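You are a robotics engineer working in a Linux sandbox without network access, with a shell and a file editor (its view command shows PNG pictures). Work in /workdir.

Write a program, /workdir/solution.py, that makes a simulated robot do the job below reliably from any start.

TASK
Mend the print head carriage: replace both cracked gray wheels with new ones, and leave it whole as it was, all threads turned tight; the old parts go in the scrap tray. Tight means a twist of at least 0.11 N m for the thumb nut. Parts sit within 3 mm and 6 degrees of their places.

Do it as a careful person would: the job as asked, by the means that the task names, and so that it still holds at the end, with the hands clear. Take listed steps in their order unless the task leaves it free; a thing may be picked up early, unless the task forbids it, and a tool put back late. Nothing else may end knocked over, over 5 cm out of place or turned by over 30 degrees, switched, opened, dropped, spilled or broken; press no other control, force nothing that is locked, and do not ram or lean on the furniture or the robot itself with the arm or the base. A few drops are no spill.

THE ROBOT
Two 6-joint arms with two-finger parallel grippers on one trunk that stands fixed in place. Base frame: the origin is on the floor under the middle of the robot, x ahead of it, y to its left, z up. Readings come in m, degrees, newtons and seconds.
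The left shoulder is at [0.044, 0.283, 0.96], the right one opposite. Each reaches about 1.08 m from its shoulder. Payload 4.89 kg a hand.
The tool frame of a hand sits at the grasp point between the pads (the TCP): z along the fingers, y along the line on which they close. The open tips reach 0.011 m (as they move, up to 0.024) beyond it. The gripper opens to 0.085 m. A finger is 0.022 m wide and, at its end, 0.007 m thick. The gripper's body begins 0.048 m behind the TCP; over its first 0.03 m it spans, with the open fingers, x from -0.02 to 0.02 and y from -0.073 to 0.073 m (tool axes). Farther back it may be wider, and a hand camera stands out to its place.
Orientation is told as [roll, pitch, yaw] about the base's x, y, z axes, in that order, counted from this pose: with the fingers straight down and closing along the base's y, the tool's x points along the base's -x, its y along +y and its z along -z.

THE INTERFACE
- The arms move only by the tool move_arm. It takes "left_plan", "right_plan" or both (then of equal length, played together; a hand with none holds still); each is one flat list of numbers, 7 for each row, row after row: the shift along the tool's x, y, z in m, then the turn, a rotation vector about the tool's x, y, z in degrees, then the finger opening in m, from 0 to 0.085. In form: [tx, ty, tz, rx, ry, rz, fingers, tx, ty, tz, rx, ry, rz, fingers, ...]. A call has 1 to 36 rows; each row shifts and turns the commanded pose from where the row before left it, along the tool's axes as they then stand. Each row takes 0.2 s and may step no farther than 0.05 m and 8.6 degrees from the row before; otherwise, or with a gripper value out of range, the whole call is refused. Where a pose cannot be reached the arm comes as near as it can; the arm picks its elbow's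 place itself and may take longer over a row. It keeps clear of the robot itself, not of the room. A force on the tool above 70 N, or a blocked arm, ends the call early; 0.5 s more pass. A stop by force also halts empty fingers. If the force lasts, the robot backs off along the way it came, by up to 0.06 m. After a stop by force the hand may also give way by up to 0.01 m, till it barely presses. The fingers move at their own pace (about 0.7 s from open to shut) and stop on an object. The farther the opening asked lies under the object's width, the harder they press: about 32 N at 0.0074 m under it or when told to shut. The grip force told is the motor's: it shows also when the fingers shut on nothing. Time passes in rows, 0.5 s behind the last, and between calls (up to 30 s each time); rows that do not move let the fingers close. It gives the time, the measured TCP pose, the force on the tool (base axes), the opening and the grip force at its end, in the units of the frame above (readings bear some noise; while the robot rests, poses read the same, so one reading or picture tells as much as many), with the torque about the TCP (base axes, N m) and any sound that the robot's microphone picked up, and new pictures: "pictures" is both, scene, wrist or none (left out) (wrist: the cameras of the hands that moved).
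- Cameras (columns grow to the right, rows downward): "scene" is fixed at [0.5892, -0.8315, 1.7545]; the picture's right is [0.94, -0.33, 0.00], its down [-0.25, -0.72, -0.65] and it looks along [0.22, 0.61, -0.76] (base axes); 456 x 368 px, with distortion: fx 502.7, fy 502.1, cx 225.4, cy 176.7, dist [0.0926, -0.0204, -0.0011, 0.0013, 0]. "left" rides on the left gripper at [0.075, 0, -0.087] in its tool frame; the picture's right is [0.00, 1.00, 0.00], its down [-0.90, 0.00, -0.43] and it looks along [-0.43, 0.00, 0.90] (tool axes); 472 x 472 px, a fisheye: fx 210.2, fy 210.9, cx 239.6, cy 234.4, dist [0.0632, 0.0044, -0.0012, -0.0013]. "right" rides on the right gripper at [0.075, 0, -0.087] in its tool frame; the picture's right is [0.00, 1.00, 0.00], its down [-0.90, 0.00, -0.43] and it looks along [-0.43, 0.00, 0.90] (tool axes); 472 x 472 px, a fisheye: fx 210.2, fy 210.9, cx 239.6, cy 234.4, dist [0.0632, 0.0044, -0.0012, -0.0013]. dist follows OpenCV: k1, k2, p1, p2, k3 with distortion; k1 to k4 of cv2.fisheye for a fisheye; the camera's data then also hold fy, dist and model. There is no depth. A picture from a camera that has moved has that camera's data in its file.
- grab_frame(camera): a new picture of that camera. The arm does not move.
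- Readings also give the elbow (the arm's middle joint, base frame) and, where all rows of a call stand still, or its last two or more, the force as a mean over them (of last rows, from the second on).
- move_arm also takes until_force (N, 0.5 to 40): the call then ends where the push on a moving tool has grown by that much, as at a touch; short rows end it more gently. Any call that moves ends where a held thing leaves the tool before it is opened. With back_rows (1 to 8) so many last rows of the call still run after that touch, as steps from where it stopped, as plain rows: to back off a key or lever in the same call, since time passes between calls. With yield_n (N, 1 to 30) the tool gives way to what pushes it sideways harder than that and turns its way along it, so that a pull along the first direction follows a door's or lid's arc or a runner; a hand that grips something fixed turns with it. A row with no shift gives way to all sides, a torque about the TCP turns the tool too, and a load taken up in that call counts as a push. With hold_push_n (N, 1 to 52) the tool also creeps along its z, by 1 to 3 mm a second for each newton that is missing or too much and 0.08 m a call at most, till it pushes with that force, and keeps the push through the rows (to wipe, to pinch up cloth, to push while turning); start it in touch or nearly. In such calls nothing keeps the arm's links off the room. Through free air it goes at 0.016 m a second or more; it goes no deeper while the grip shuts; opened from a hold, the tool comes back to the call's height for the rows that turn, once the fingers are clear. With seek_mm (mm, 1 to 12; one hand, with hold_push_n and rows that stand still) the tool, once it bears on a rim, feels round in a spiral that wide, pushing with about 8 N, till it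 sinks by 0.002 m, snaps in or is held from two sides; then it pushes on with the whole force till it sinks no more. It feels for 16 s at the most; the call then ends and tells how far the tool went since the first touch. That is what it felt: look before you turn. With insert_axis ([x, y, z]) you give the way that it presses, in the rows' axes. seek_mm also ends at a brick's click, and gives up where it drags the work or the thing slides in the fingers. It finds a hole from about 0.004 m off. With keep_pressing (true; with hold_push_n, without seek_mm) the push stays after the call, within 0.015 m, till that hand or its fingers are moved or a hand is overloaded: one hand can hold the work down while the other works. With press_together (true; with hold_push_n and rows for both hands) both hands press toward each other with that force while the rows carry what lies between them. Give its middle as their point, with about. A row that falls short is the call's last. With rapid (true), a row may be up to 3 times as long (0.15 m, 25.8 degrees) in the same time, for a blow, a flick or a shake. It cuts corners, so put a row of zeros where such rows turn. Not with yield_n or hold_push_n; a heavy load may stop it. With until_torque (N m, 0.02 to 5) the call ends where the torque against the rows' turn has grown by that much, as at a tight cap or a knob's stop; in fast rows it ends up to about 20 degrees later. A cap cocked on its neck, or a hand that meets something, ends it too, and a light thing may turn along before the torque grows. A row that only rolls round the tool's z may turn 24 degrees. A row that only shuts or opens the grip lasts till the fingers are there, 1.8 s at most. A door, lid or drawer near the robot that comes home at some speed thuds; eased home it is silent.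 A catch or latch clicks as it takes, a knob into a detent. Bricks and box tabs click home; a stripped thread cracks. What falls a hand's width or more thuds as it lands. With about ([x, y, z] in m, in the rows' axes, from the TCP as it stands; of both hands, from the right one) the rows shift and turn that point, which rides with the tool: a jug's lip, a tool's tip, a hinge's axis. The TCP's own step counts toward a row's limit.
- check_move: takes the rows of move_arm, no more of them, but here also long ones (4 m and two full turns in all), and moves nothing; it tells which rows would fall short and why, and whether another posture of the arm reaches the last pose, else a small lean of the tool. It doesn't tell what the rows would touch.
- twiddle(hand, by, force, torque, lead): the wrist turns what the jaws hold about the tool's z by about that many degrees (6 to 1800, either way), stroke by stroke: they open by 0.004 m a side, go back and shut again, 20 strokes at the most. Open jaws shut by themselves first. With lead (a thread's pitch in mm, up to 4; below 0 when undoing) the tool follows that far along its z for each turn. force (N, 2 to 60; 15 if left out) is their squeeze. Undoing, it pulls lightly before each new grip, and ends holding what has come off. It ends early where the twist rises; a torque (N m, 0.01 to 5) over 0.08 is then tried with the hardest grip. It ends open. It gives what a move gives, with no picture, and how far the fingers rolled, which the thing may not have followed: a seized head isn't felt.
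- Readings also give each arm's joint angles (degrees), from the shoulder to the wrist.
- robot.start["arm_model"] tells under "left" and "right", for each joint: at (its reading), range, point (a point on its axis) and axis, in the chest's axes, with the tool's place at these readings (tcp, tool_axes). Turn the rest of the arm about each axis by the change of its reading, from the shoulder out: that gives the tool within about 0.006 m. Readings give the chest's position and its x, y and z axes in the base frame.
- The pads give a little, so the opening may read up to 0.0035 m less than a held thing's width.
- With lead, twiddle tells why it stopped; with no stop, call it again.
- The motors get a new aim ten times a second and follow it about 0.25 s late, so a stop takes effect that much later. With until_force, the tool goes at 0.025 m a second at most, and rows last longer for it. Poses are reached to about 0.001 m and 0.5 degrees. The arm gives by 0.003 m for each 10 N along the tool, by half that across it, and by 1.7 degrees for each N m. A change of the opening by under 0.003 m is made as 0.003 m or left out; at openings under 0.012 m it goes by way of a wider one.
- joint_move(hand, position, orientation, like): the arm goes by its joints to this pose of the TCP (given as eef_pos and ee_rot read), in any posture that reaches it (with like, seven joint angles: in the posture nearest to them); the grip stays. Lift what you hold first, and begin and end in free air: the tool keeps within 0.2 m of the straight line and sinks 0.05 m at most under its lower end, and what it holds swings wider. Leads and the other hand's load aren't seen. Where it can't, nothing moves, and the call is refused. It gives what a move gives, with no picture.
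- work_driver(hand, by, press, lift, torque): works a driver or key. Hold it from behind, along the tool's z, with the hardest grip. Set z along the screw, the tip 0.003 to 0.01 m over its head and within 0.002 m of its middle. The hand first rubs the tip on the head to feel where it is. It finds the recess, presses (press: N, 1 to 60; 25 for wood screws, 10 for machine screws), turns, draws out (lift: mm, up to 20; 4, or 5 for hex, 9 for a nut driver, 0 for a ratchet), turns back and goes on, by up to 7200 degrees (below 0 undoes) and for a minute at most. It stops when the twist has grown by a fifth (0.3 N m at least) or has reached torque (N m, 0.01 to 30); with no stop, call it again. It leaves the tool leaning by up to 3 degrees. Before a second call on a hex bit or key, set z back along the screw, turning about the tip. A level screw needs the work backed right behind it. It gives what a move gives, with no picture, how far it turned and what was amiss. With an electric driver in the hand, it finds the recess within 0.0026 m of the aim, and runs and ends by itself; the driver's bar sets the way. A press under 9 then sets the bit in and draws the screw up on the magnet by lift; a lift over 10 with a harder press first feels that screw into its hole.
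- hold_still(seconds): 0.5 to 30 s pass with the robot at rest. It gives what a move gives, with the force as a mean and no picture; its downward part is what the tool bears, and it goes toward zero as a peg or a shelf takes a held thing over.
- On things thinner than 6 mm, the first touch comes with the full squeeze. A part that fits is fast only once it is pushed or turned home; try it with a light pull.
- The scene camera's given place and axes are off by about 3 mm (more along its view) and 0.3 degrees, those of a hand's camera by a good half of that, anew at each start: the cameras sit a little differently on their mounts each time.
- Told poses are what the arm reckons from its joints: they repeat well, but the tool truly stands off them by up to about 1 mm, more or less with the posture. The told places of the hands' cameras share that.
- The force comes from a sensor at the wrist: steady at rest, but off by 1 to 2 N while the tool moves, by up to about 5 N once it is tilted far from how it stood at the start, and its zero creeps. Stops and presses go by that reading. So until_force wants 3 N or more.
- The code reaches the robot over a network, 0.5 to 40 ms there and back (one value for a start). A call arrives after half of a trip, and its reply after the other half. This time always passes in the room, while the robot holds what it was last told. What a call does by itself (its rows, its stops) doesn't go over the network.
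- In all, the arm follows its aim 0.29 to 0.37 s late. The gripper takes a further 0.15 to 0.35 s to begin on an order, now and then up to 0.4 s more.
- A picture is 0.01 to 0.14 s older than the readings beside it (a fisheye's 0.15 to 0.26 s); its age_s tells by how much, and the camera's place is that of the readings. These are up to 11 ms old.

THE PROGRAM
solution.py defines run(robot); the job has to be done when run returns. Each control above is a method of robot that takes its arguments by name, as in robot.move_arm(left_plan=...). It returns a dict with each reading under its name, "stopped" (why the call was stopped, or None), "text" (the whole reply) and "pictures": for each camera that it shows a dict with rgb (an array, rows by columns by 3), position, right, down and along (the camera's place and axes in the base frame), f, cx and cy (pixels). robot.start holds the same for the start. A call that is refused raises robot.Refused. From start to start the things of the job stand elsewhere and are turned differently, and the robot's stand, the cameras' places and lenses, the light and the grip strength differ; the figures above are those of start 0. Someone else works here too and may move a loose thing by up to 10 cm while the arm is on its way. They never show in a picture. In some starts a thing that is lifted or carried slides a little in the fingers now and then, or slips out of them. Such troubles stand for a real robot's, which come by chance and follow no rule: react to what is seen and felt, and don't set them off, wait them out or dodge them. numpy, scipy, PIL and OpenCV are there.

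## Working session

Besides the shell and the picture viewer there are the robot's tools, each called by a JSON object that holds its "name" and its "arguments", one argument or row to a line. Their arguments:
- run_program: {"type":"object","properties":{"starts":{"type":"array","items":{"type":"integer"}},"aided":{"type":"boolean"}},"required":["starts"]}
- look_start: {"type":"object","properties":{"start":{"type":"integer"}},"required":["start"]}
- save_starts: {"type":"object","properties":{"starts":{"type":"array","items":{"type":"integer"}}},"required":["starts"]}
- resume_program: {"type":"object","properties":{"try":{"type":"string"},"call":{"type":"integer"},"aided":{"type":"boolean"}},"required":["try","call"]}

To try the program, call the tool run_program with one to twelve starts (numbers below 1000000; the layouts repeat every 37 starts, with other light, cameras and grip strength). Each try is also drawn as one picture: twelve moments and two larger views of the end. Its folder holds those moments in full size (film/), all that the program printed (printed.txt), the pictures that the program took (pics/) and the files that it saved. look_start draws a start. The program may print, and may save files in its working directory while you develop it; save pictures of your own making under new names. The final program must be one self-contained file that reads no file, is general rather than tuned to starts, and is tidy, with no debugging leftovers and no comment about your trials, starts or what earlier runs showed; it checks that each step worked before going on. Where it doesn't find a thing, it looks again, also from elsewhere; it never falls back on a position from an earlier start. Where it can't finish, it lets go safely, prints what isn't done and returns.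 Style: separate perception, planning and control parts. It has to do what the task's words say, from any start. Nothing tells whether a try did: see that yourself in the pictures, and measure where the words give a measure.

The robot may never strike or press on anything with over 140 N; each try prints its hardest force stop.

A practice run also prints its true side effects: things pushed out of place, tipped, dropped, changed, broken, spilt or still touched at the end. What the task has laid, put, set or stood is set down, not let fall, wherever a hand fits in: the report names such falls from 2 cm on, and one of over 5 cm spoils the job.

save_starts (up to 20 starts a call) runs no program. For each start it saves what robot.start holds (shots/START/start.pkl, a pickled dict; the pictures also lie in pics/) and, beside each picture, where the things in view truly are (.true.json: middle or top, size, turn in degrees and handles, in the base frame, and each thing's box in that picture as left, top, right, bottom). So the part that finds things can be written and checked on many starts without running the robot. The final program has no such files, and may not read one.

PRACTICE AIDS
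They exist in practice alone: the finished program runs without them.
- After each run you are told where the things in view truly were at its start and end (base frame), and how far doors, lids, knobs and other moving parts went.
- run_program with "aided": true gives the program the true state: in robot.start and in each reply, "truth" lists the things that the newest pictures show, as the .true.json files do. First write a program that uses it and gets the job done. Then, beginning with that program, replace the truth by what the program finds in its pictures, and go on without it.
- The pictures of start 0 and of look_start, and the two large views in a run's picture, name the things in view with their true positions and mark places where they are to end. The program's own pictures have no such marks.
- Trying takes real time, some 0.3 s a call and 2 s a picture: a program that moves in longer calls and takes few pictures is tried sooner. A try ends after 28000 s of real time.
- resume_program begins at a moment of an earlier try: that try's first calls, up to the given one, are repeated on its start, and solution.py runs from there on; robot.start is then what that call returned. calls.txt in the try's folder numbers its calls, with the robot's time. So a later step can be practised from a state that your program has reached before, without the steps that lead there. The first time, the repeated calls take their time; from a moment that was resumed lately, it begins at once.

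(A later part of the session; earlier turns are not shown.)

{"name": "run_program", "arguments": {
  "starts": [86,87,88,89,90,91,92,93,94,95,96,97]
}}

```text
start 86: the program ran to its end; ended at 1562 s after 1040 calls; force stops 0; side effects: none; picture: runs/032_start86/film.png
truly, at the start (base frame, m): print head carriage middle [0.78, 0.466, 0.769], turned -75.0 degrees; roller wheel middle [0.664, 0.189, 0.745], turned -133.0 degrees; roller wheel middle [0.643, -0.007, 0.745], turned -97.0 degrees; roller wheel middle [0.76, 0.461, 0.764], turned -75.0 degrees; front plate middle [0.779, 0.466, 0.79], turned -75.0 degrees; thumb nut middle [0.792, 0.498, 0.79], turned -75.0 degrees; thumb nut middle [0.806, 0.444, 0.79], turned -75.0 degrees; thumb nut middle [0.76, 0.461, 0.79], turned -75.0 degrees; cracked gray wheel middle [0.792, 0.498, 0.764], turned -75.0 degrees; cracked gray wheel middle [0.806, 0.444, 0.764], turned -75.0 degrees; scrap tray inside top [0.833, 0.106, 0.744], turned 127.0 degrees; scrap tray middle [0.833, 0.106, 0.751], turned 127.0 degrees
truly, at the end (base frame, m): print head carriage middle [0.779, 0.466, 0.769], turned -75.0 degrees; roller wheel middle [0.805, 0.445, 0.764], turned 134.0 degrees; roller wheel middle [0.79, 0.498, 0.764], turned -28.0 degrees; roller wheel middle [0.759, 0.461, 0.764], turned -75.0 degrees; front plate middle [0.778, 0.466, 0.79], turned -74.0 degrees; thumb nut middle [0.791, 0.498, 0.79], turned 0.0 degrees; thumb nut middle [0.806, 0.444, 0.79], turned 165.0 degrees; thumb nut middle [0.759, 0.461, 0.79], turned -58.0 degrees; cracked gray wheel middle [0.82, 0.109, 0.749], turned -177.0 degrees; cracked gray wheel middle [0.848, 0.102, 0.749], turned -28.0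 degrees; scrap tray inside top [0.833, 0.106, 0.744], turned 127.0 degrees
Trying again: the thumb nut does not get tight
The carriage is mended.

start 87: the program ran to its end; ended at 1449 s after 873 calls; force stops 0; side effects: none; picture: runs/032_start87/film.png
truly, at the start (base frame, m): print head carriage middle [0.676, 0.203, 0.769], turned -25.0 degrees; roller wheel middle [0.748, 0.052, 0.745], turned -146.0 degrees; roller wheel middle [0.783, 0.459, 0.745], turned 75.0 degrees; roller wheel middle [0.668, 0.185, 0.764], turned -25.0 degrees; front plate middle [0.676, 0.203, 0.79], turned -25.0 degrees; thumb nut middle [0.66, 0.233, 0.79], turned -25.0 degrees; thumb nut middle [0.71, 0.21, 0.79], turned -25.0 degrees; thumb nut middle [0.668, 0.185, 0.79], turned -25.0 degrees; cracked gray wheel middle [0.66, 0.233, 0.764], turned -25.0 degrees; cracked gray wheel middle [0.71, 0.21, 0.764], turned -25.0 degrees; scrap tray inside top [0.79, -0.09, 0.744], turned -90.0 degrees; scrap tray middle [0.79, -0.09, 0.751], turned -90.0 degrees
truly, at the end (base frame, m): print head carriage middle [0.676, 0.204, 0.769], turned -25.0 degrees; roller wheel middle [0.709, 0.211, 0.764], turned 179.0 degrees; roller wheel middle [0.659, 0.235, 0.764], turned -26.0 degrees; roller wheel middle [0.667, 0.186, 0.764], turned -26.0 degrees; front plate middle [0.675, 0.204, 0.79], turned -26.0 degrees; thumb nut middle [0.659, 0.234, 0.791], turned 119.0 degrees; thumb nut middle [0.71, 0.21, 0.79], turned 29.0 degrees; thumb nut middle [0.667, 0.186, 0.79], turned 124.0 degrees; cracked gray wheel middle [0.78, -0.087, 0.749], turned -10.0 degrees; cracked gray wheel middle [0.803, -0.1, 0.749], turned 19.0 degrees; scrap tray inside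 top [0.79, -0.09, 0.744], turned -90.0 degrees
Trying again: the front plate slipped out of the fingers
Trying again: the cracked wheel slipped out of the fingers
The carriage is mended.

start 88: the program ran to its end; ended at 1319 s after 788 calls; force stops 0; side effects: none; picture: runs/032_start88/film.png
truly, at the start (base frame, m): print head carriage middle [0.727, 0.005, 0.769], turned -23.0 degrees; roller wheel middle [0.768, 0.32, 0.745], turned -100.0 degrees; roller wheel middle [0.883, 0.253, 0.745], turned -117.0 degrees; roller wheel middle [0.719, -0.014, 0.764], turned -23.0 degrees; front plate middle [0.727, 0.005, 0.79], turned -23.0 degrees; thumb nut middle [0.709, 0.035, 0.79], turned -23.0 degrees; thumb nut middle [0.761, 0.012, 0.79], turned -23.0 degrees; thumb nut middle [0.719, -0.014, 0.79], turned -23.0 degrees; cracked gray wheel middle [0.709, 0.035, 0.764], turned -23.0 degrees; cracked gray wheel middle [0.761, 0.012, 0.764], turned -23.0 degrees; scrap tray inside top [0.867, 0.054, 0.744], turned -84.0 degrees; scrap tray middle [0.867, 0.054, 0.751], turned -84.0 degrees
truly, at the end (base frame, m): print head carriage middle [0.727, 0.005, 0.769], turned -23.0 degrees; brass spacer middle [0.761, 0.013, 0.754], turned -23.0 degrees; roller wheel middle [0.76, 0.013, 0.764], turned -170.0 degrees; brass spacer middle [0.719, -0.014, 0.754], turned -23.0 degrees; roller wheel middle [0.719, -0.014, 0.764], turned -23.0 degrees; aluminum spacer middle [0.719, -0.014, 0.775], turned -23.0 degrees; front plate middle [0.726, 0.005, 0.79], turned -23.0 degrees; thumb nut middle [0.709, 0.035, 0.79], turned -145.0 degrees; thumb nut middle [0.761, 0.013, 0.791], turned -47.0 degrees; thumb nut middle [0.719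, -0.014, 0.79], turned 22.0 degrees; cracked gray wheel middle [0.855, 0.057, 0.749], turned 1.0 degrees; cracked gray wheel middle [0.88, 0.051, 0.749], turned 133.0 degrees; scrap tray inside top [0.867, 0.054, 0.744], turned -84.0 degrees
Trying again: the spacer slipped out of the fingers
Trying again: the fingers missed the spacer
The carriage is mended.

start 89: the program ran to its end; ended at 1478 s after 885 calls; force stops 0; side effects: none; picture: runs/032_start89/film.png
truly, at the start (base frame, m): print head carriage middle [0.762, -0.041, 0.769], turned -43.0 degrees; roller wheel middle [0.861, 0.184, 0.745], turned -121.0 degrees; roller wheel middle [0.94, 0.163, 0.745], turned 132.0 degrees; aluminum spacer middle [0.797, -0.045, 0.775], turned -43.0 degrees; roller wheel middle [0.748, -0.056, 0.764], turned -43.0 degrees; aluminum spacer middle [0.748, -0.056, 0.775], turned -43.0 degrees; front plate middle [0.762, -0.041, 0.79], turned -43.0 degrees; thumb nut middle [0.756, -0.007, 0.79], turned -43.0 degrees; thumb nut middle [0.797, -0.045, 0.79], turned -43.0 degrees; thumb nut middle [0.748, -0.056, 0.79], turned -43.0 degrees; cracked gray wheel middle [0.756, -0.007, 0.764], turned -43.0 degrees; cracked gray wheel middle [0.797, -0.045, 0.764], turned -43.0 degrees; scrap tray inside top [0.84, -0.19, 0.744], turned -90.0 degrees; scrap tray middle [0.84, -0.19, 0.751], turned -90.0 degrees
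truly, at the end (base frame, m): print head carriage middle [0.762, -0.042, 0.769], turned -43.0 degrees; brass spacer middle [0.755, -0.008, 0.754], turned -43.0 degrees; roller wheel middle [0.755, -0.008, 0.764], turned 106.0 degrees; aluminum spacer middle [0.755, -0.008, 0.775], turned -83.0 degrees; brass spacer middle [0.796, -0.046, 0.754], turned -43.0 degrees; roller wheel middle [0.796, -0.046, 0.764], turned 16.0 degrees; aluminum spacer middle [0.796, -0.046, 0.775], turned -94.0 degrees; brass spacer middle [0.748, -0.057, 0.754], turned -43.0 degrees; roller wheel middle [0.748, -0.057, 0.764], turned -43.0 degrees; aluminum spacer middle [0.748, -0.057, 0.775], turned -43.0 degrees; front plate middle [0.761, -0.042, 0.79], turned -43.0 degrees; thumb nut middle [0.755, -0.008, 0.791], turned -45.0 degrees; thumb nut middle [0.796, -0.046, 0.79], turned -156.0 degrees; thumb nut middle [0.748, -0.057, 0.79], turned -87.0 degrees; cracked gray wheel middle [0.828, -0.191, 0.749], turned 22.0 degrees; cracked gray wheel middle [0.855, -0.188, 0.749], turned -9.0 degrees
Trying again: the fingers missed the new wheel
The carriage is mended.

start 90: the program ran to its end; ended at 1379 s after 805 calls; force stops 0; side effects: none; picture: runs/032_start90/film.png
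truly, at the start (base frame, m): print head carriage middle [0.773, 0.07, 0.769], turned -98.0 degrees; roller wheel middle [0.924, 0.175, 0.745], turned -133.0 degrees; roller wheel middle [0.729, 0.276, 0.745], turned -14.0 degrees; roller wheel middle [0.753, 0.073, 0.764], turned -98.0 degrees; front plate middle [0.773, 0.07, 0.79], turned -98.0 degrees; thumb nut middle [0.797, 0.095, 0.79], turned -98.0 degrees; thumb nut middle [0.789, 0.04, 0.79], turned -98.0 degrees; thumb nut middle [0.753, 0.073, 0.79], turned -98.0 degrees; cracked gray wheel middle [0.797, 0.095, 0.764], turned -98.0 degrees; cracked gray wheel middle [0.789, 0.04, 0.764], turned -98.0 degrees; scrap tray inside top [0.89, -0.09, 0.744], turned -90.0 degrees; scrap tray middle [0.89, -0.09, 0.751], turned -90.0 degrees
truly, at the end (base frame, m): print head carriage middle [0.772, 0.07, 0.769], turned -98.0 degrees; roller wheel middle [0.795, 0.095, 0.764], turned -102.0 degrees; roller wheel middle [0.788, 0.04, 0.764], turned -145.0 degrees; roller wheel middle [0.751, 0.073, 0.764], turned -99.0 degrees; front plate middle [0.771, 0.071, 0.79], turned -98.0 degrees; thumb nut middle [0.795, 0.095, 0.79], turned 24.0 degrees; thumb nut middle [0.788, 0.04, 0.79], turned 142.0 degrees; thumb nut middle [0.751, 0.073, 0.79], turned 2.0 degrees; cracked gray wheel middle [0.879, -0.095, 0.749], turned 164.0 degrees; cracked gray wheel middle [0.907, -0.09, 0.749], turned 117.0 degrees; scrap tray inside top [0.89, -0.09, 0.744], turned -90.0 degrees
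Trying again: the fingers missed the new wheel
The carriage is mended.

start 91: the program ran to its end; ended at 1293 s after 750 calls; force stops 0; side effects: none; picture: runs/032_start91/film.png
truly, at the start (base frame, m): print head carriage middle [0.902, 0.357, 0.769], turned -128.0 degrees; brass spacer middle [0.935, 0.367, 0.754], turned -128.0 degrees; roller wheel middle [0.803, 0.364, 0.745], turned 30.0 degrees; aluminum spacer middle [0.935, 0.367, 0.775], turned -128.0 degrees; brass spacer middle [0.9, 0.322, 0.754], turned -128.0 degrees; roller wheel middle [0.835, 0.478, 0.745], turned 114.0 degrees; aluminum spacer middle [0.9, 0.322, 0.775], turned -128.0 degrees; brass spacer middle [0.885, 0.369, 0.754], turned -128.0 degrees; roller wheel middle [0.885, 0.369, 0.764], turned -128.0 degrees; aluminum spacer middle [0.885, 0.369, 0.775], turned -128.0 degrees; front plate middle [0.901, 0.357, 0.79], turned -128.0 degrees; thumb nut middle [0.935, 0.367, 0.79], turned -128.0 degrees; thumb nut middle [0.9, 0.322, 0.79], turned -128.0 degrees; thumb nut middle [0.885, 0.369, 0.79], turned -128.0 degrees; cracked gray wheel middle [0.935, 0.367, 0.764], turned -128.0 degrees; cracked gray wheel middle [0.9, 0.322, 0.764], turned -128.0 degrees
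truly, at the end (base frame, m): print head carriage middle [0.902, 0.357, 0.769], turned -128.0 degrees; brass spacer middle [0.934, 0.367, 0.754], turned -128.0 degrees; roller wheel middle [0.9, 0.323, 0.764], turned 48.0 degrees; aluminum spacer middle [0.934, 0.367, 0.775], turned -166.0 degrees; brass spacer middle [0.9, 0.323, 0.754], turned -128.0 degrees; roller wheel middle [0.934, 0.367, 0.764], turned 90.0 degrees; brass spacer middle [0.885, 0.37, 0.754], turned -128.0 degrees; roller wheel middle [0.885, 0.37, 0.764], turned -128.0 degrees; aluminum spacer middle [0.885, 0.37, 0.775], turned -128.0 degrees; front plate middle [0.901, 0.358, 0.79], turned -128.0 degrees; thumb nut middle [0.935, 0.367, 0.79], turned -142.0 degrees; thumb nut middle [0.9, 0.323, 0.79], turned -123.0 degrees; thumb nut middle [0.885, 0.37, 0.791], turned -7.0 degrees; cracked gray wheel middle [0.772, 0.178, 0.749], turned -172.0 degrees; cracked gray wheel middle [0.8, 0.174, 0.749], turned 157.0 degrees; scrap tray inside top [0.783, 0.177, 0.744], turned -160.0 degrees
The carriage is mended.

start 92: the program ran to its end; ended at 1413 s after 773 calls; force stops 0; side effects: none; picture: runs/032_start92/film.png
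truly, at the start (base frame, m): print head carriage middle [0.861, 0.169, 0.769], turned -93.0 degrees; roller wheel middle [0.761, 0.346, 0.745], turned 102.0 degrees; aluminum spacer middle [0.882, 0.196, 0.775], turned -93.0 degrees; roller wheel middle [0.968, 0.211, 0.745], turned 102.0 degrees; roller wheel middle [0.84, 0.17, 0.764], turned -93.0 degrees; aluminum spacer middle [0.84, 0.17, 0.775], turned -93.0 degrees; front plate middle [0.861, 0.169, 0.79], turned -93.0 degrees; thumb nut middle [0.882, 0.196, 0.79], turned -93.0 degrees; thumb nut middle [0.879, 0.14, 0.79], turned -93.0 degrees; thumb nut middle [0.84, 0.17, 0.79], turned -93.0 degrees; cracked gray wheel middle [0.882, 0.196, 0.764], turned -93.0 degrees; scrap tray inside top [0.89, -0.09, 0.744], turned -90.0 degrees; scrap tray middle [0.89, -0.09, 0.751], turned -90.0 degrees
truly, at the end (base frame, m): print head carriage middle [0.861, 0.168, 0.769], turned -94.0 degrees; roller wheel middle [0.883, 0.195, 0.764], turned 122.0 degrees; aluminum spacer middle [0.883, 0.195, 0.775], turned -131.0 degrees; roller wheel middle [0.879, 0.139, 0.764], turned -15.0 degrees; roller wheel middle [0.841, 0.169, 0.764], turned -93.0 degrees; aluminum spacer middle [0.841, 0.169, 0.775], turned -93.0 degrees; front plate middle [0.861, 0.168, 0.79], turned -94.0 degrees; thumb nut middle [0.883, 0.195, 0.79], turned -49.0 degrees; thumb nut middle [0.879, 0.139, 0.79], turned -49.0 degrees; thumb nut middle [0.84, 0.169, 0.79], turned -14.0 degrees; cracked gray wheel middle [0.88, -0.095, 0.749], turned 163.0 degrees; cracked gray wheel middle [0.904, -0.087, 0.749], turned 148.0 degrees; scrap tray inside top [0.89, -0.09, 0.744], turned -90.0 degrees
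The carriage is mended.

start 93: the program ran to its end; ended at 1446 s after 771 calls; force stops 0; side effects: none; picture: runs/032_start93/film.png
truly, at the start (base frame, m): print head carriage middle [0.888, 0.465, 0.769], turned -113.0 degrees; brass spacer middle [0.917, 0.483, 0.754], turned -113.0 degrees; roller wheel middle [0.965, 0.328, 0.745], turned -51.0 degrees; aluminum spacer middle [0.917, 0.483, 0.775], turned -113.0 degrees; brass spacer middle [0.895, 0.431, 0.754], turned -113.0 degrees; roller wheel middle [0.805, 0.122, 0.745], turned 19.0 degrees; brass spacer middle [0.869, 0.473, 0.754], turned -113.0 degrees; roller wheel middle [0.869, 0.473, 0.764], turned -113.0 degrees; aluminum spacer middle [0.869, 0.473, 0.775], turned -113.0 degrees; front plate middle [0.887, 0.465, 0.79], turned -113.0 degrees; thumb nut middle [0.917, 0.483, 0.79], turned -113.0 degrees; thumb nut middle [0.895, 0.431, 0.79], turned -113.0 degrees; thumb nut middle [0.869, 0.473, 0.79], turned -113.0 degrees; cracked gray wheel middle [0.917, 0.483, 0.764], turned -113.0 degrees; cracked gray wheel middle [0.895, 0.431, 0.764], turned -113.0 degrees; scrap tray inside top [0.89, -0.14, 0.744], turned -90.0 degrees
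truly, at the end (base frame, m): print head carriage middle [0.887, 0.464, 0.769], turned -114.0 degrees; brass spacer middle [0.917, 0.482, 0.754], turned -113.0 degrees; roller wheel middle [0.916, 0.482, 0.764], turned -50.0 degrees; aluminum spacer middle [0.916, 0.482, 0.775], turned -152.0 degrees; brass spacer middle [0.894, 0.43, 0.754], turned -114.0 degrees; roller wheel middle [0.894, 0.43, 0.764], turned 67.0 degrees; brass spacer middle [0.868, 0.472, 0.754], turned -114.0 degrees; roller wheel middle [0.868, 0.472, 0.764], turned -114.0 degrees; aluminum spacer middle [0.868, 0.472, 0.775], turned -114.0 degrees; front plate middle [0.887, 0.464, 0.79], turned -113.0 degrees; thumb nut middle [0.917, 0.482, 0.791], turned 65.0 degrees; thumb nut middle [0.894, 0.43, 0.79], turned -106.0 degrees; thumb nut middle [0.868, 0.472, 0.791], turned -72.0 degrees; cracked gray wheel middle [0.875, -0.142, 0.749], turned 161.0 degrees; cracked gray wheel middle [0.907, -0.136, 0.749], turned 128.0 degrees; scrap tray inside top [0.89, -0.14, 0.744], turned -90.0 degrees
The carriage is mended.

start 94: the program ran to its end; ended at 1342 s after 769 calls; force stops 0; side effects: none; picture: runs/032_start94/film.png
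truly, at the start (base frame, m): print head carriage middle [0.832, 0.183, 0.769], turned -117.0 degrees; roller wheel middle [1.005, -0.041, 0.745], turned 133.0 degrees; aluminum spacer middle [0.862, 0.199, 0.775], turned -117.0 degrees; roller wheel middle [0.912, 0.344, 0.745], turned -169.0 degrees; brass spacer middle [0.814, 0.192, 0.754], turned -117.0 degrees; roller wheel middle [0.814, 0.192, 0.764], turned -117.0 degrees; aluminum spacer middle [0.814, 0.192, 0.775], turned -117.0 degrees; front plate middle [0.832, 0.183, 0.79], turned -117.0 degrees; thumb nut middle [0.862, 0.199, 0.79], turned -117.0 degrees; thumb nut middle [0.837, 0.149, 0.79], turned -117.0 degrees; thumb nut middle [0.814, 0.192, 0.79], turned -117.0 degrees; cracked gray wheel middle [0.862, 0.199, 0.764], turned -117.0 degrees; cracked gray wheel middle [0.837, 0.149, 0.764], turned -117.0 degrees; scrap tray inside top [0.841, 0.008, 0.744], turned 55.0 degrees; scrap tray middle [0.841, 0.008, 0.751], turned 55.0 degrees
truly, at the end (base frame, m): print head carriage middle [0.832, 0.183, 0.769], turned -117.0 degrees; roller wheel middle [0.837, 0.149, 0.764], turned 19.0 degrees; aluminum spacer middle [0.863, 0.199, 0.775], turned -155.0 degrees; roller wheel middle [0.863, 0.199, 0.764], turned -172.0 degrees; roller wheel middle [0.814, 0.192, 0.764], turned -117.0 degrees; aluminum spacer middle [0.814, 0.192, 0.775], turned -117.0 degrees; front plate middle [0.832, 0.183, 0.79], turned -117.0 degrees; thumb nut middle [0.862, 0.199, 0.791], turned -14.0 degrees; thumb nut middle [0.837, 0.149, 0.79], turned 93.0 degrees; thumb nut middle [0.814, 0.192, 0.791], turned -128.0 degrees; cracked gray wheel middle [0.832, 0.012, 0.749], turned 177.0 degrees; cracked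 gray wheel middle [0.856, 0.002, 0.749], turned 161.0 degrees; scrap tray inside top [0.841, 0.008, 0.744], turned 55.0 degrees
The carriage is mended.

start 95: the program ran to its end; ended at 1376 s after 862 calls; force stops 0; side effects: none; picture: runs/032_start95/film.png
truly, at the start (base frame, m): print head carriage middle [0.791, 0.255, 0.769], turned -110.0 degrees; brass spacer middle [0.819, 0.274, 0.754], turned -110.0 degrees; roller wheel middle [0.661, 0.169, 0.745], turned 102.0 degrees; aluminum spacer middle [0.819, 0.274, 0.775], turned -110.0 degrees; roller wheel middle [0.824, 0.032, 0.745], turned 19.0 degrees; brass spacer middle [0.771, 0.262, 0.754], turned -110.0 degrees; roller wheel middle [0.771, 0.262, 0.764], turned -110.0 degrees; aluminum spacer middle [0.771, 0.262, 0.775], turned -110.0 degrees; front plate middle [0.79, 0.255, 0.79], turned -110.0 degrees; thumb nut middle [0.819, 0.274, 0.79], turned -110.0 degrees; thumb nut middle [0.8, 0.222, 0.79], turned -110.0 degrees; thumb nut middle [0.771, 0.262, 0.79], turned -110.0 degrees; cracked gray wheel middle [0.819, 0.274, 0.764], turned -110.0 degrees; cracked gray wheel middle [0.8, 0.222, 0.764], turned -110.0 degrees; scrap tray inside top [0.708, 0.048, 0.744], turned 172.0 degrees; scrap tray middle [0.708, 0.048, 0.751], turned 172.0 degrees
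truly, at the end (base frame, m): print head carriage middle [0.79, 0.255, 0.769], turned -109.0 degrees; brass spacer middle [0.818, 0.275, 0.754], turned -108.0 degrees; roller wheel middle [0.818, 0.275, 0.764], turned 125.0 degrees; aluminum spacer middle [0.818, 0.275, 0.775], turned -147.0 degrees; roller wheel middle [0.8, 0.222, 0.764], turned -101.0 degrees; brass spacer middle [0.771, 0.262, 0.754], turned -109.0 degrees; roller wheel middle [0.771, 0.262, 0.764], turned -109.0 degrees; aluminum spacer middle [0.771, 0.262, 0.775], turned -109.0 degrees; front plate middle [0.79, 0.255, 0.79], turned -109.0 degrees; thumb nut middle [0.818, 0.275, 0.79], turned 107.0 degrees; thumb nut middle [0.8, 0.222, 0.79], turned -24.0 degrees; thumb nut middle [0.771, 0.262, 0.79], turned 7.0 degrees; cracked gray wheel middle [0.695, 0.053, 0.749], turned 176.0 degrees; cracked gray wheel middle [0.723, 0.043, 0.749], turned -34.0 degrees; scrap tray inside top [0.708, 0.048, 0.744], turned 172.0 degrees
The carriage is mended.

start 96: the program ran to its end; ended at 1394 s after 827 calls; force stops 0; side effects: none; picture: runs/032_start96/film.png
truly, at the start (base frame, m): print head carriage middle [0.857, 0.223, 0.769], turned -52.0 degrees; brass spacer middle [0.856, 0.257, 0.754], turned -52.0 degrees; roller wheel middle [0.967, 0.416, 0.745], turned -3.0 degrees; aluminum spacer middle [0.856, 0.257, 0.775], turned -52.0 degrees; brass spacer middle [0.89, 0.213, 0.754], turned -52.0 degrees; roller wheel middle [0.911, 0.451, 0.745], turned -44.0 degrees; brass spacer middle [0.841, 0.21, 0.754], turned -52.0 degrees; roller wheel middle [0.841, 0.21, 0.764], turned -52.0 degrees; aluminum spacer middle [0.841, 0.21, 0.775], turned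 -52.0 degrees; front plate middle [0.857, 0.223, 0.79], turned -52.0 degrees; thumb nut middle [0.856, 0.257, 0.79], turned -52.0 degrees; thumb nut middle [0.89, 0.213, 0.79], turned -52.0 degrees; thumb nut middle [0.841, 0.21, 0.79], turned -52.0 degrees; cracked gray wheel middle [0.856, 0.257, 0.764], turned -52.0 degrees; cracked gray wheel middle [0.89, 0.213, 0.764], turned -52.0 degrees; scrap tray inside top [0.89, -0.04, 0.744], turned -90.0 degrees
truly, at the end (base frame, m): print head carriage middle [0.857, 0.222, 0.769], turned -52.0 degrees; brass spacer middle [0.855, 0.257, 0.754], turned -52.0 degrees; roller wheel middle [0.855, 0.257, 0.764], turned -118.0 degrees; aluminum spacer middle [0.855, 0.257, 0.775], turned -90.0 degrees; brass spacer middle [0.889, 0.212, 0.754], turned -53.0 degrees; roller wheel middle [0.889, 0.212, 0.764], turned -138.0 degrees; brass spacer middle [0.84, 0.21, 0.754], turned -52.0 degrees; roller wheel middle [0.84, 0.21, 0.764], turned -52.0 degrees; aluminum spacer middle [0.84, 0.21, 0.775], turned -51.0 degrees; front plate middle [0.856, 0.223, 0.79], turned -53.0 degrees; thumb nut middle [0.855, 0.257, 0.79], turned -103.0 degrees; thumb nut middle [0.889, 0.212, 0.791], turned 40.0 degrees; thumb nut middle [0.84, 0.21, 0.79], turned -20.0 degrees; cracked gray wheel middle [0.878, -0.038, 0.749], turned -170.0 degrees; cracked gray wheel middle [0.902, -0.048, 0.749], turned 159.0 degrees; scrap tray inside top [0.89, -0.04, 0.744], turned -90.0 degrees
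The carriage is mended.

start 97: the program ran to its end; ended at 1588 s after 962 calls; force stops 0; side effects: none; picture: runs/032_start97/film.png
truly, at the start (base frame, m): print head carriage middle [0.855, 0.17, 0.769], turned -72.0 degrees; brass spacer middle [0.866, 0.203, 0.754], turned -72.0 degrees; roller wheel middle [0.964, 0.39, 0.745], turned 169.0 degrees; brass spacer middle [0.882, 0.15, 0.754], turned -72.0 degrees; roller wheel middle [0.977, 0.162, 0.745], turned 77.0 degrees; aluminum spacer middle [0.882, 0.15, 0.775], turned -72.0 degrees; brass spacer middle [0.835, 0.164, 0.754], turned -72.0 degrees; roller wheel middle [0.835, 0.164, 0.764], turned -72.0 degrees; aluminum spacer middle [0.835, 0.164, 0.775], turned -72.0 degrees; front plate middle [0.855, 0.17, 0.79], turned -72.0 degrees; thumb nut middle [0.866, 0.203, 0.79], turned -72.0 degrees; thumb nut middle [0.882, 0.15, 0.79], turned -72.0 degrees; thumb nut middle [0.835, 0.164, 0.79], turned -72.0 degrees; cracked gray wheel middle [0.866, 0.203, 0.764], turned -72.0 degrees; cracked gray wheel middle [0.882, 0.15, 0.764], turned -72.0 degrees; scrap tray inside top [0.94, -0.14, 0.744], turned -90.0 degrees
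truly, at the end (base frame, m): print head carriage middle [0.855, 0.171, 0.769], turned -72.0 degrees; brass spacer middle [0.866, 0.203, 0.754], turned -74.0 degrees; roller wheel middle [0.883, 0.15, 0.764], turned 61.0 degrees; brass spacer middle [0.883, 0.15, 0.754], turned -72.0 degrees; roller wheel middle [0.866, 0.203, 0.764], turned -46.0 degrees; aluminum spacer middle [0.883, 0.15, 0.775], turned -124.0 degrees; brass spacer middle [0.835, 0.164, 0.754], turned -73.0 degrees; roller wheel middle [0.835, 0.164, 0.764], turned -72.0 degrees; aluminum spacer middle [0.835, 0.164, 0.775], turned -73.0 degrees; front plate middle [0.855, 0.17, 0.79], turned -72.0 degrees; thumb nut middle [0.866, 0.203, 0.79], turned -130.0 degrees; thumb nut middle [0.883, 0.15, 0.79], turned -90.0 degrees; thumb nut middle [0.836, 0.164, 0.79], turned -77.0 degrees; cracked gray wheel middle [0.929, -0.141, 0.749], turned -171.0 degrees; cracked gray wheel middle [0.958, -0.14, 0.749], turned 116.0 degrees; scrap tray inside top [0.94, -0.14, 0.744], turned -90.0 degrees
The carriage is mended.
```

```bash
cd /workdir; cmp solution.py dev/solution_v5.py && echo same; ls runs | tail -14; for s in 86 87 88 89 90; do echo == $s; cat runs/032_start$s/printed.txt; done
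```

```text
same
031_start84
031_start85
032_start86
032_start87
032_start88
032_start89
032_start90
032_start91
032_start92
032_start93
032_start94
032_start95
032_start96
032_start97
== 86
Trying again: the thumb nut does not get tight
The carriage is mended.
== 87
Trying again: the front plate slipped out of the fingers
Trying again: the cracked wheel slipped out of the fingers
The carriage is mended.
== 88
Trying again: the spacer slipped out of the fingers
Trying again: the fingers missed the spacer
The carriage is mended.
== 89
Trying again: the fingers missed the new wheel
The carriage is mended.
== 90
Trying again: the fingers missed the new wheel
The carriage is mended.
```

View /workdir/runs/032_start87/film.png

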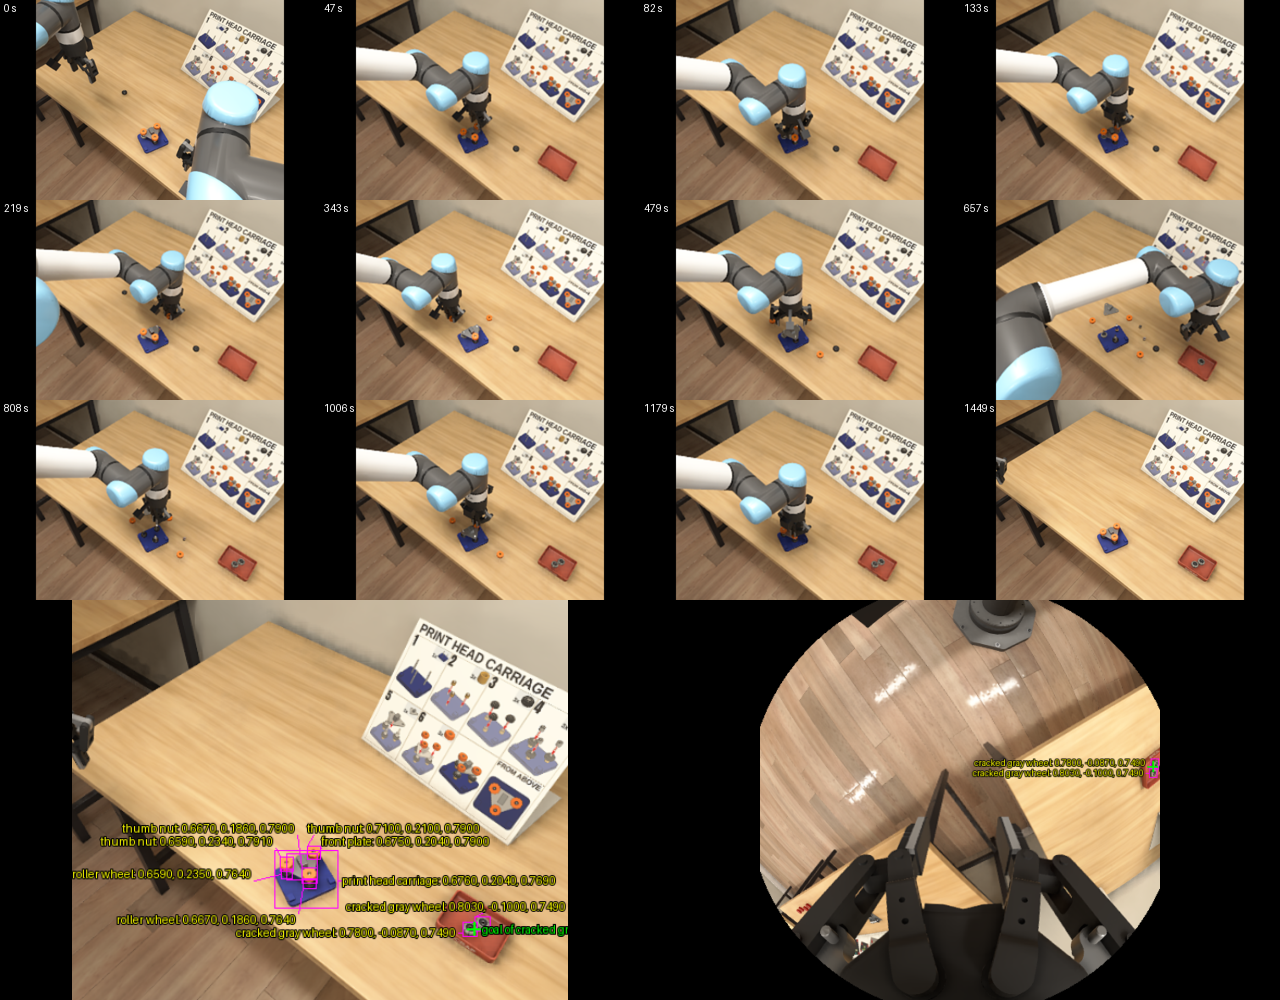

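View /workdir/runs/032_start88/film.png

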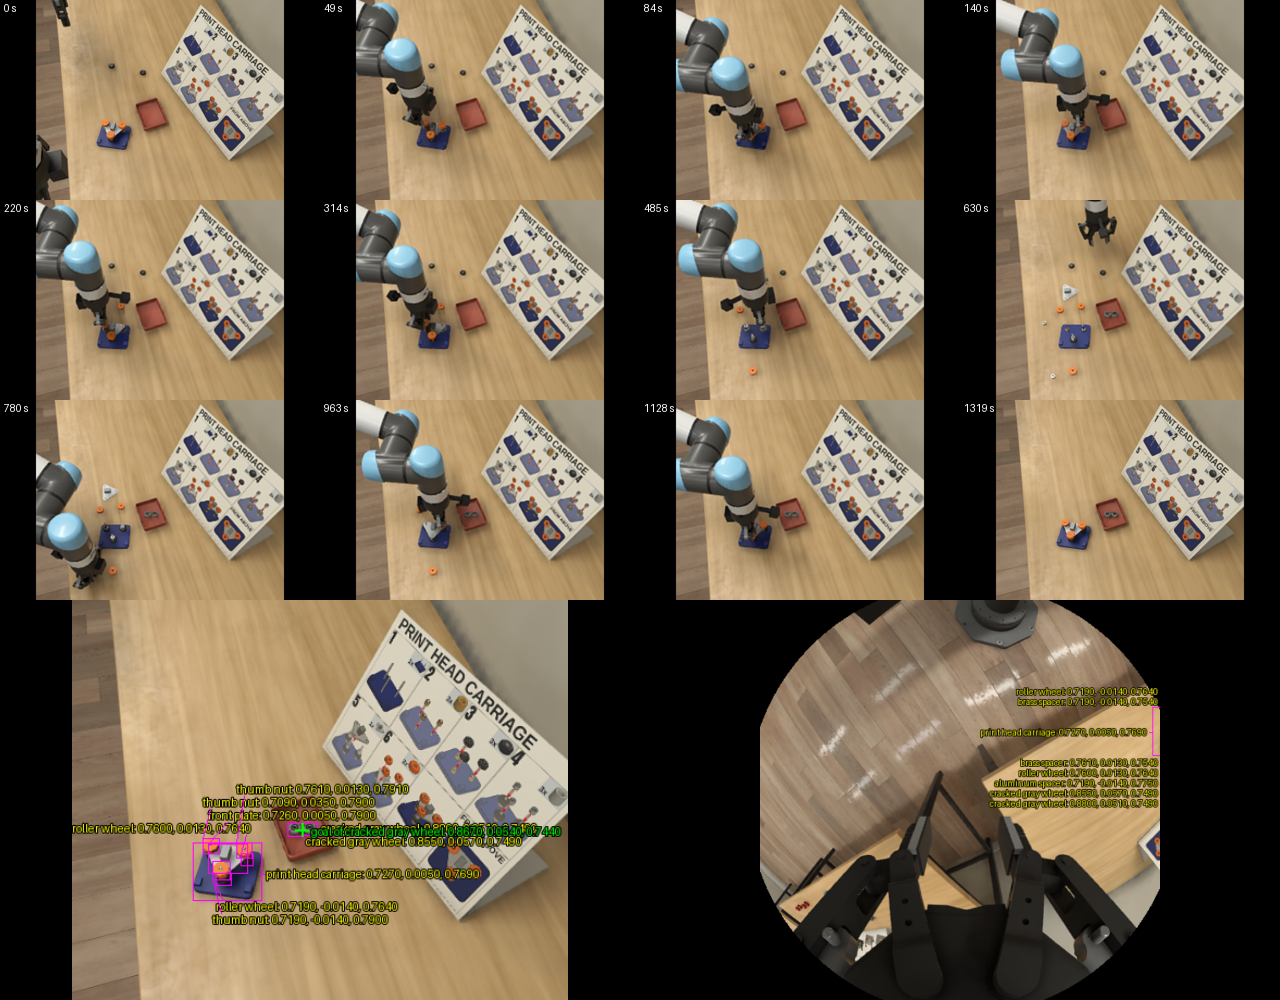

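```bash
cd /workdir; ls runs/032_start86 runs/032_start88; ls runs/032_start88/pics | tail -30; grep -n "twiddle" runs/032_start86/calls.txt | cut -c1-260 | tail -40
```

```text
runs/032_start86:
calls.txt
film
film.png
pics
printed.txt
solution.py

runs/032_start88:
calls.txt
film
film.png
pics
printed.txt
solution.py
585_left.json
585_left.png
599_left.json
599_left.png
633_left.json
633_left.png
642_left.json
642_left.png
650_left.json
650_left.png
678_left.json
678_left.png
687_left.json
687_left.png
701_left.json
701_left.png
730_left.json
730_left.png
754_left.json
754_left.png
783_left.json
783_left.png
805_left.json
805_left.png
830_left.json
830_left.png
832_left.json
832_left.png
848_left.json
848_left.png
```

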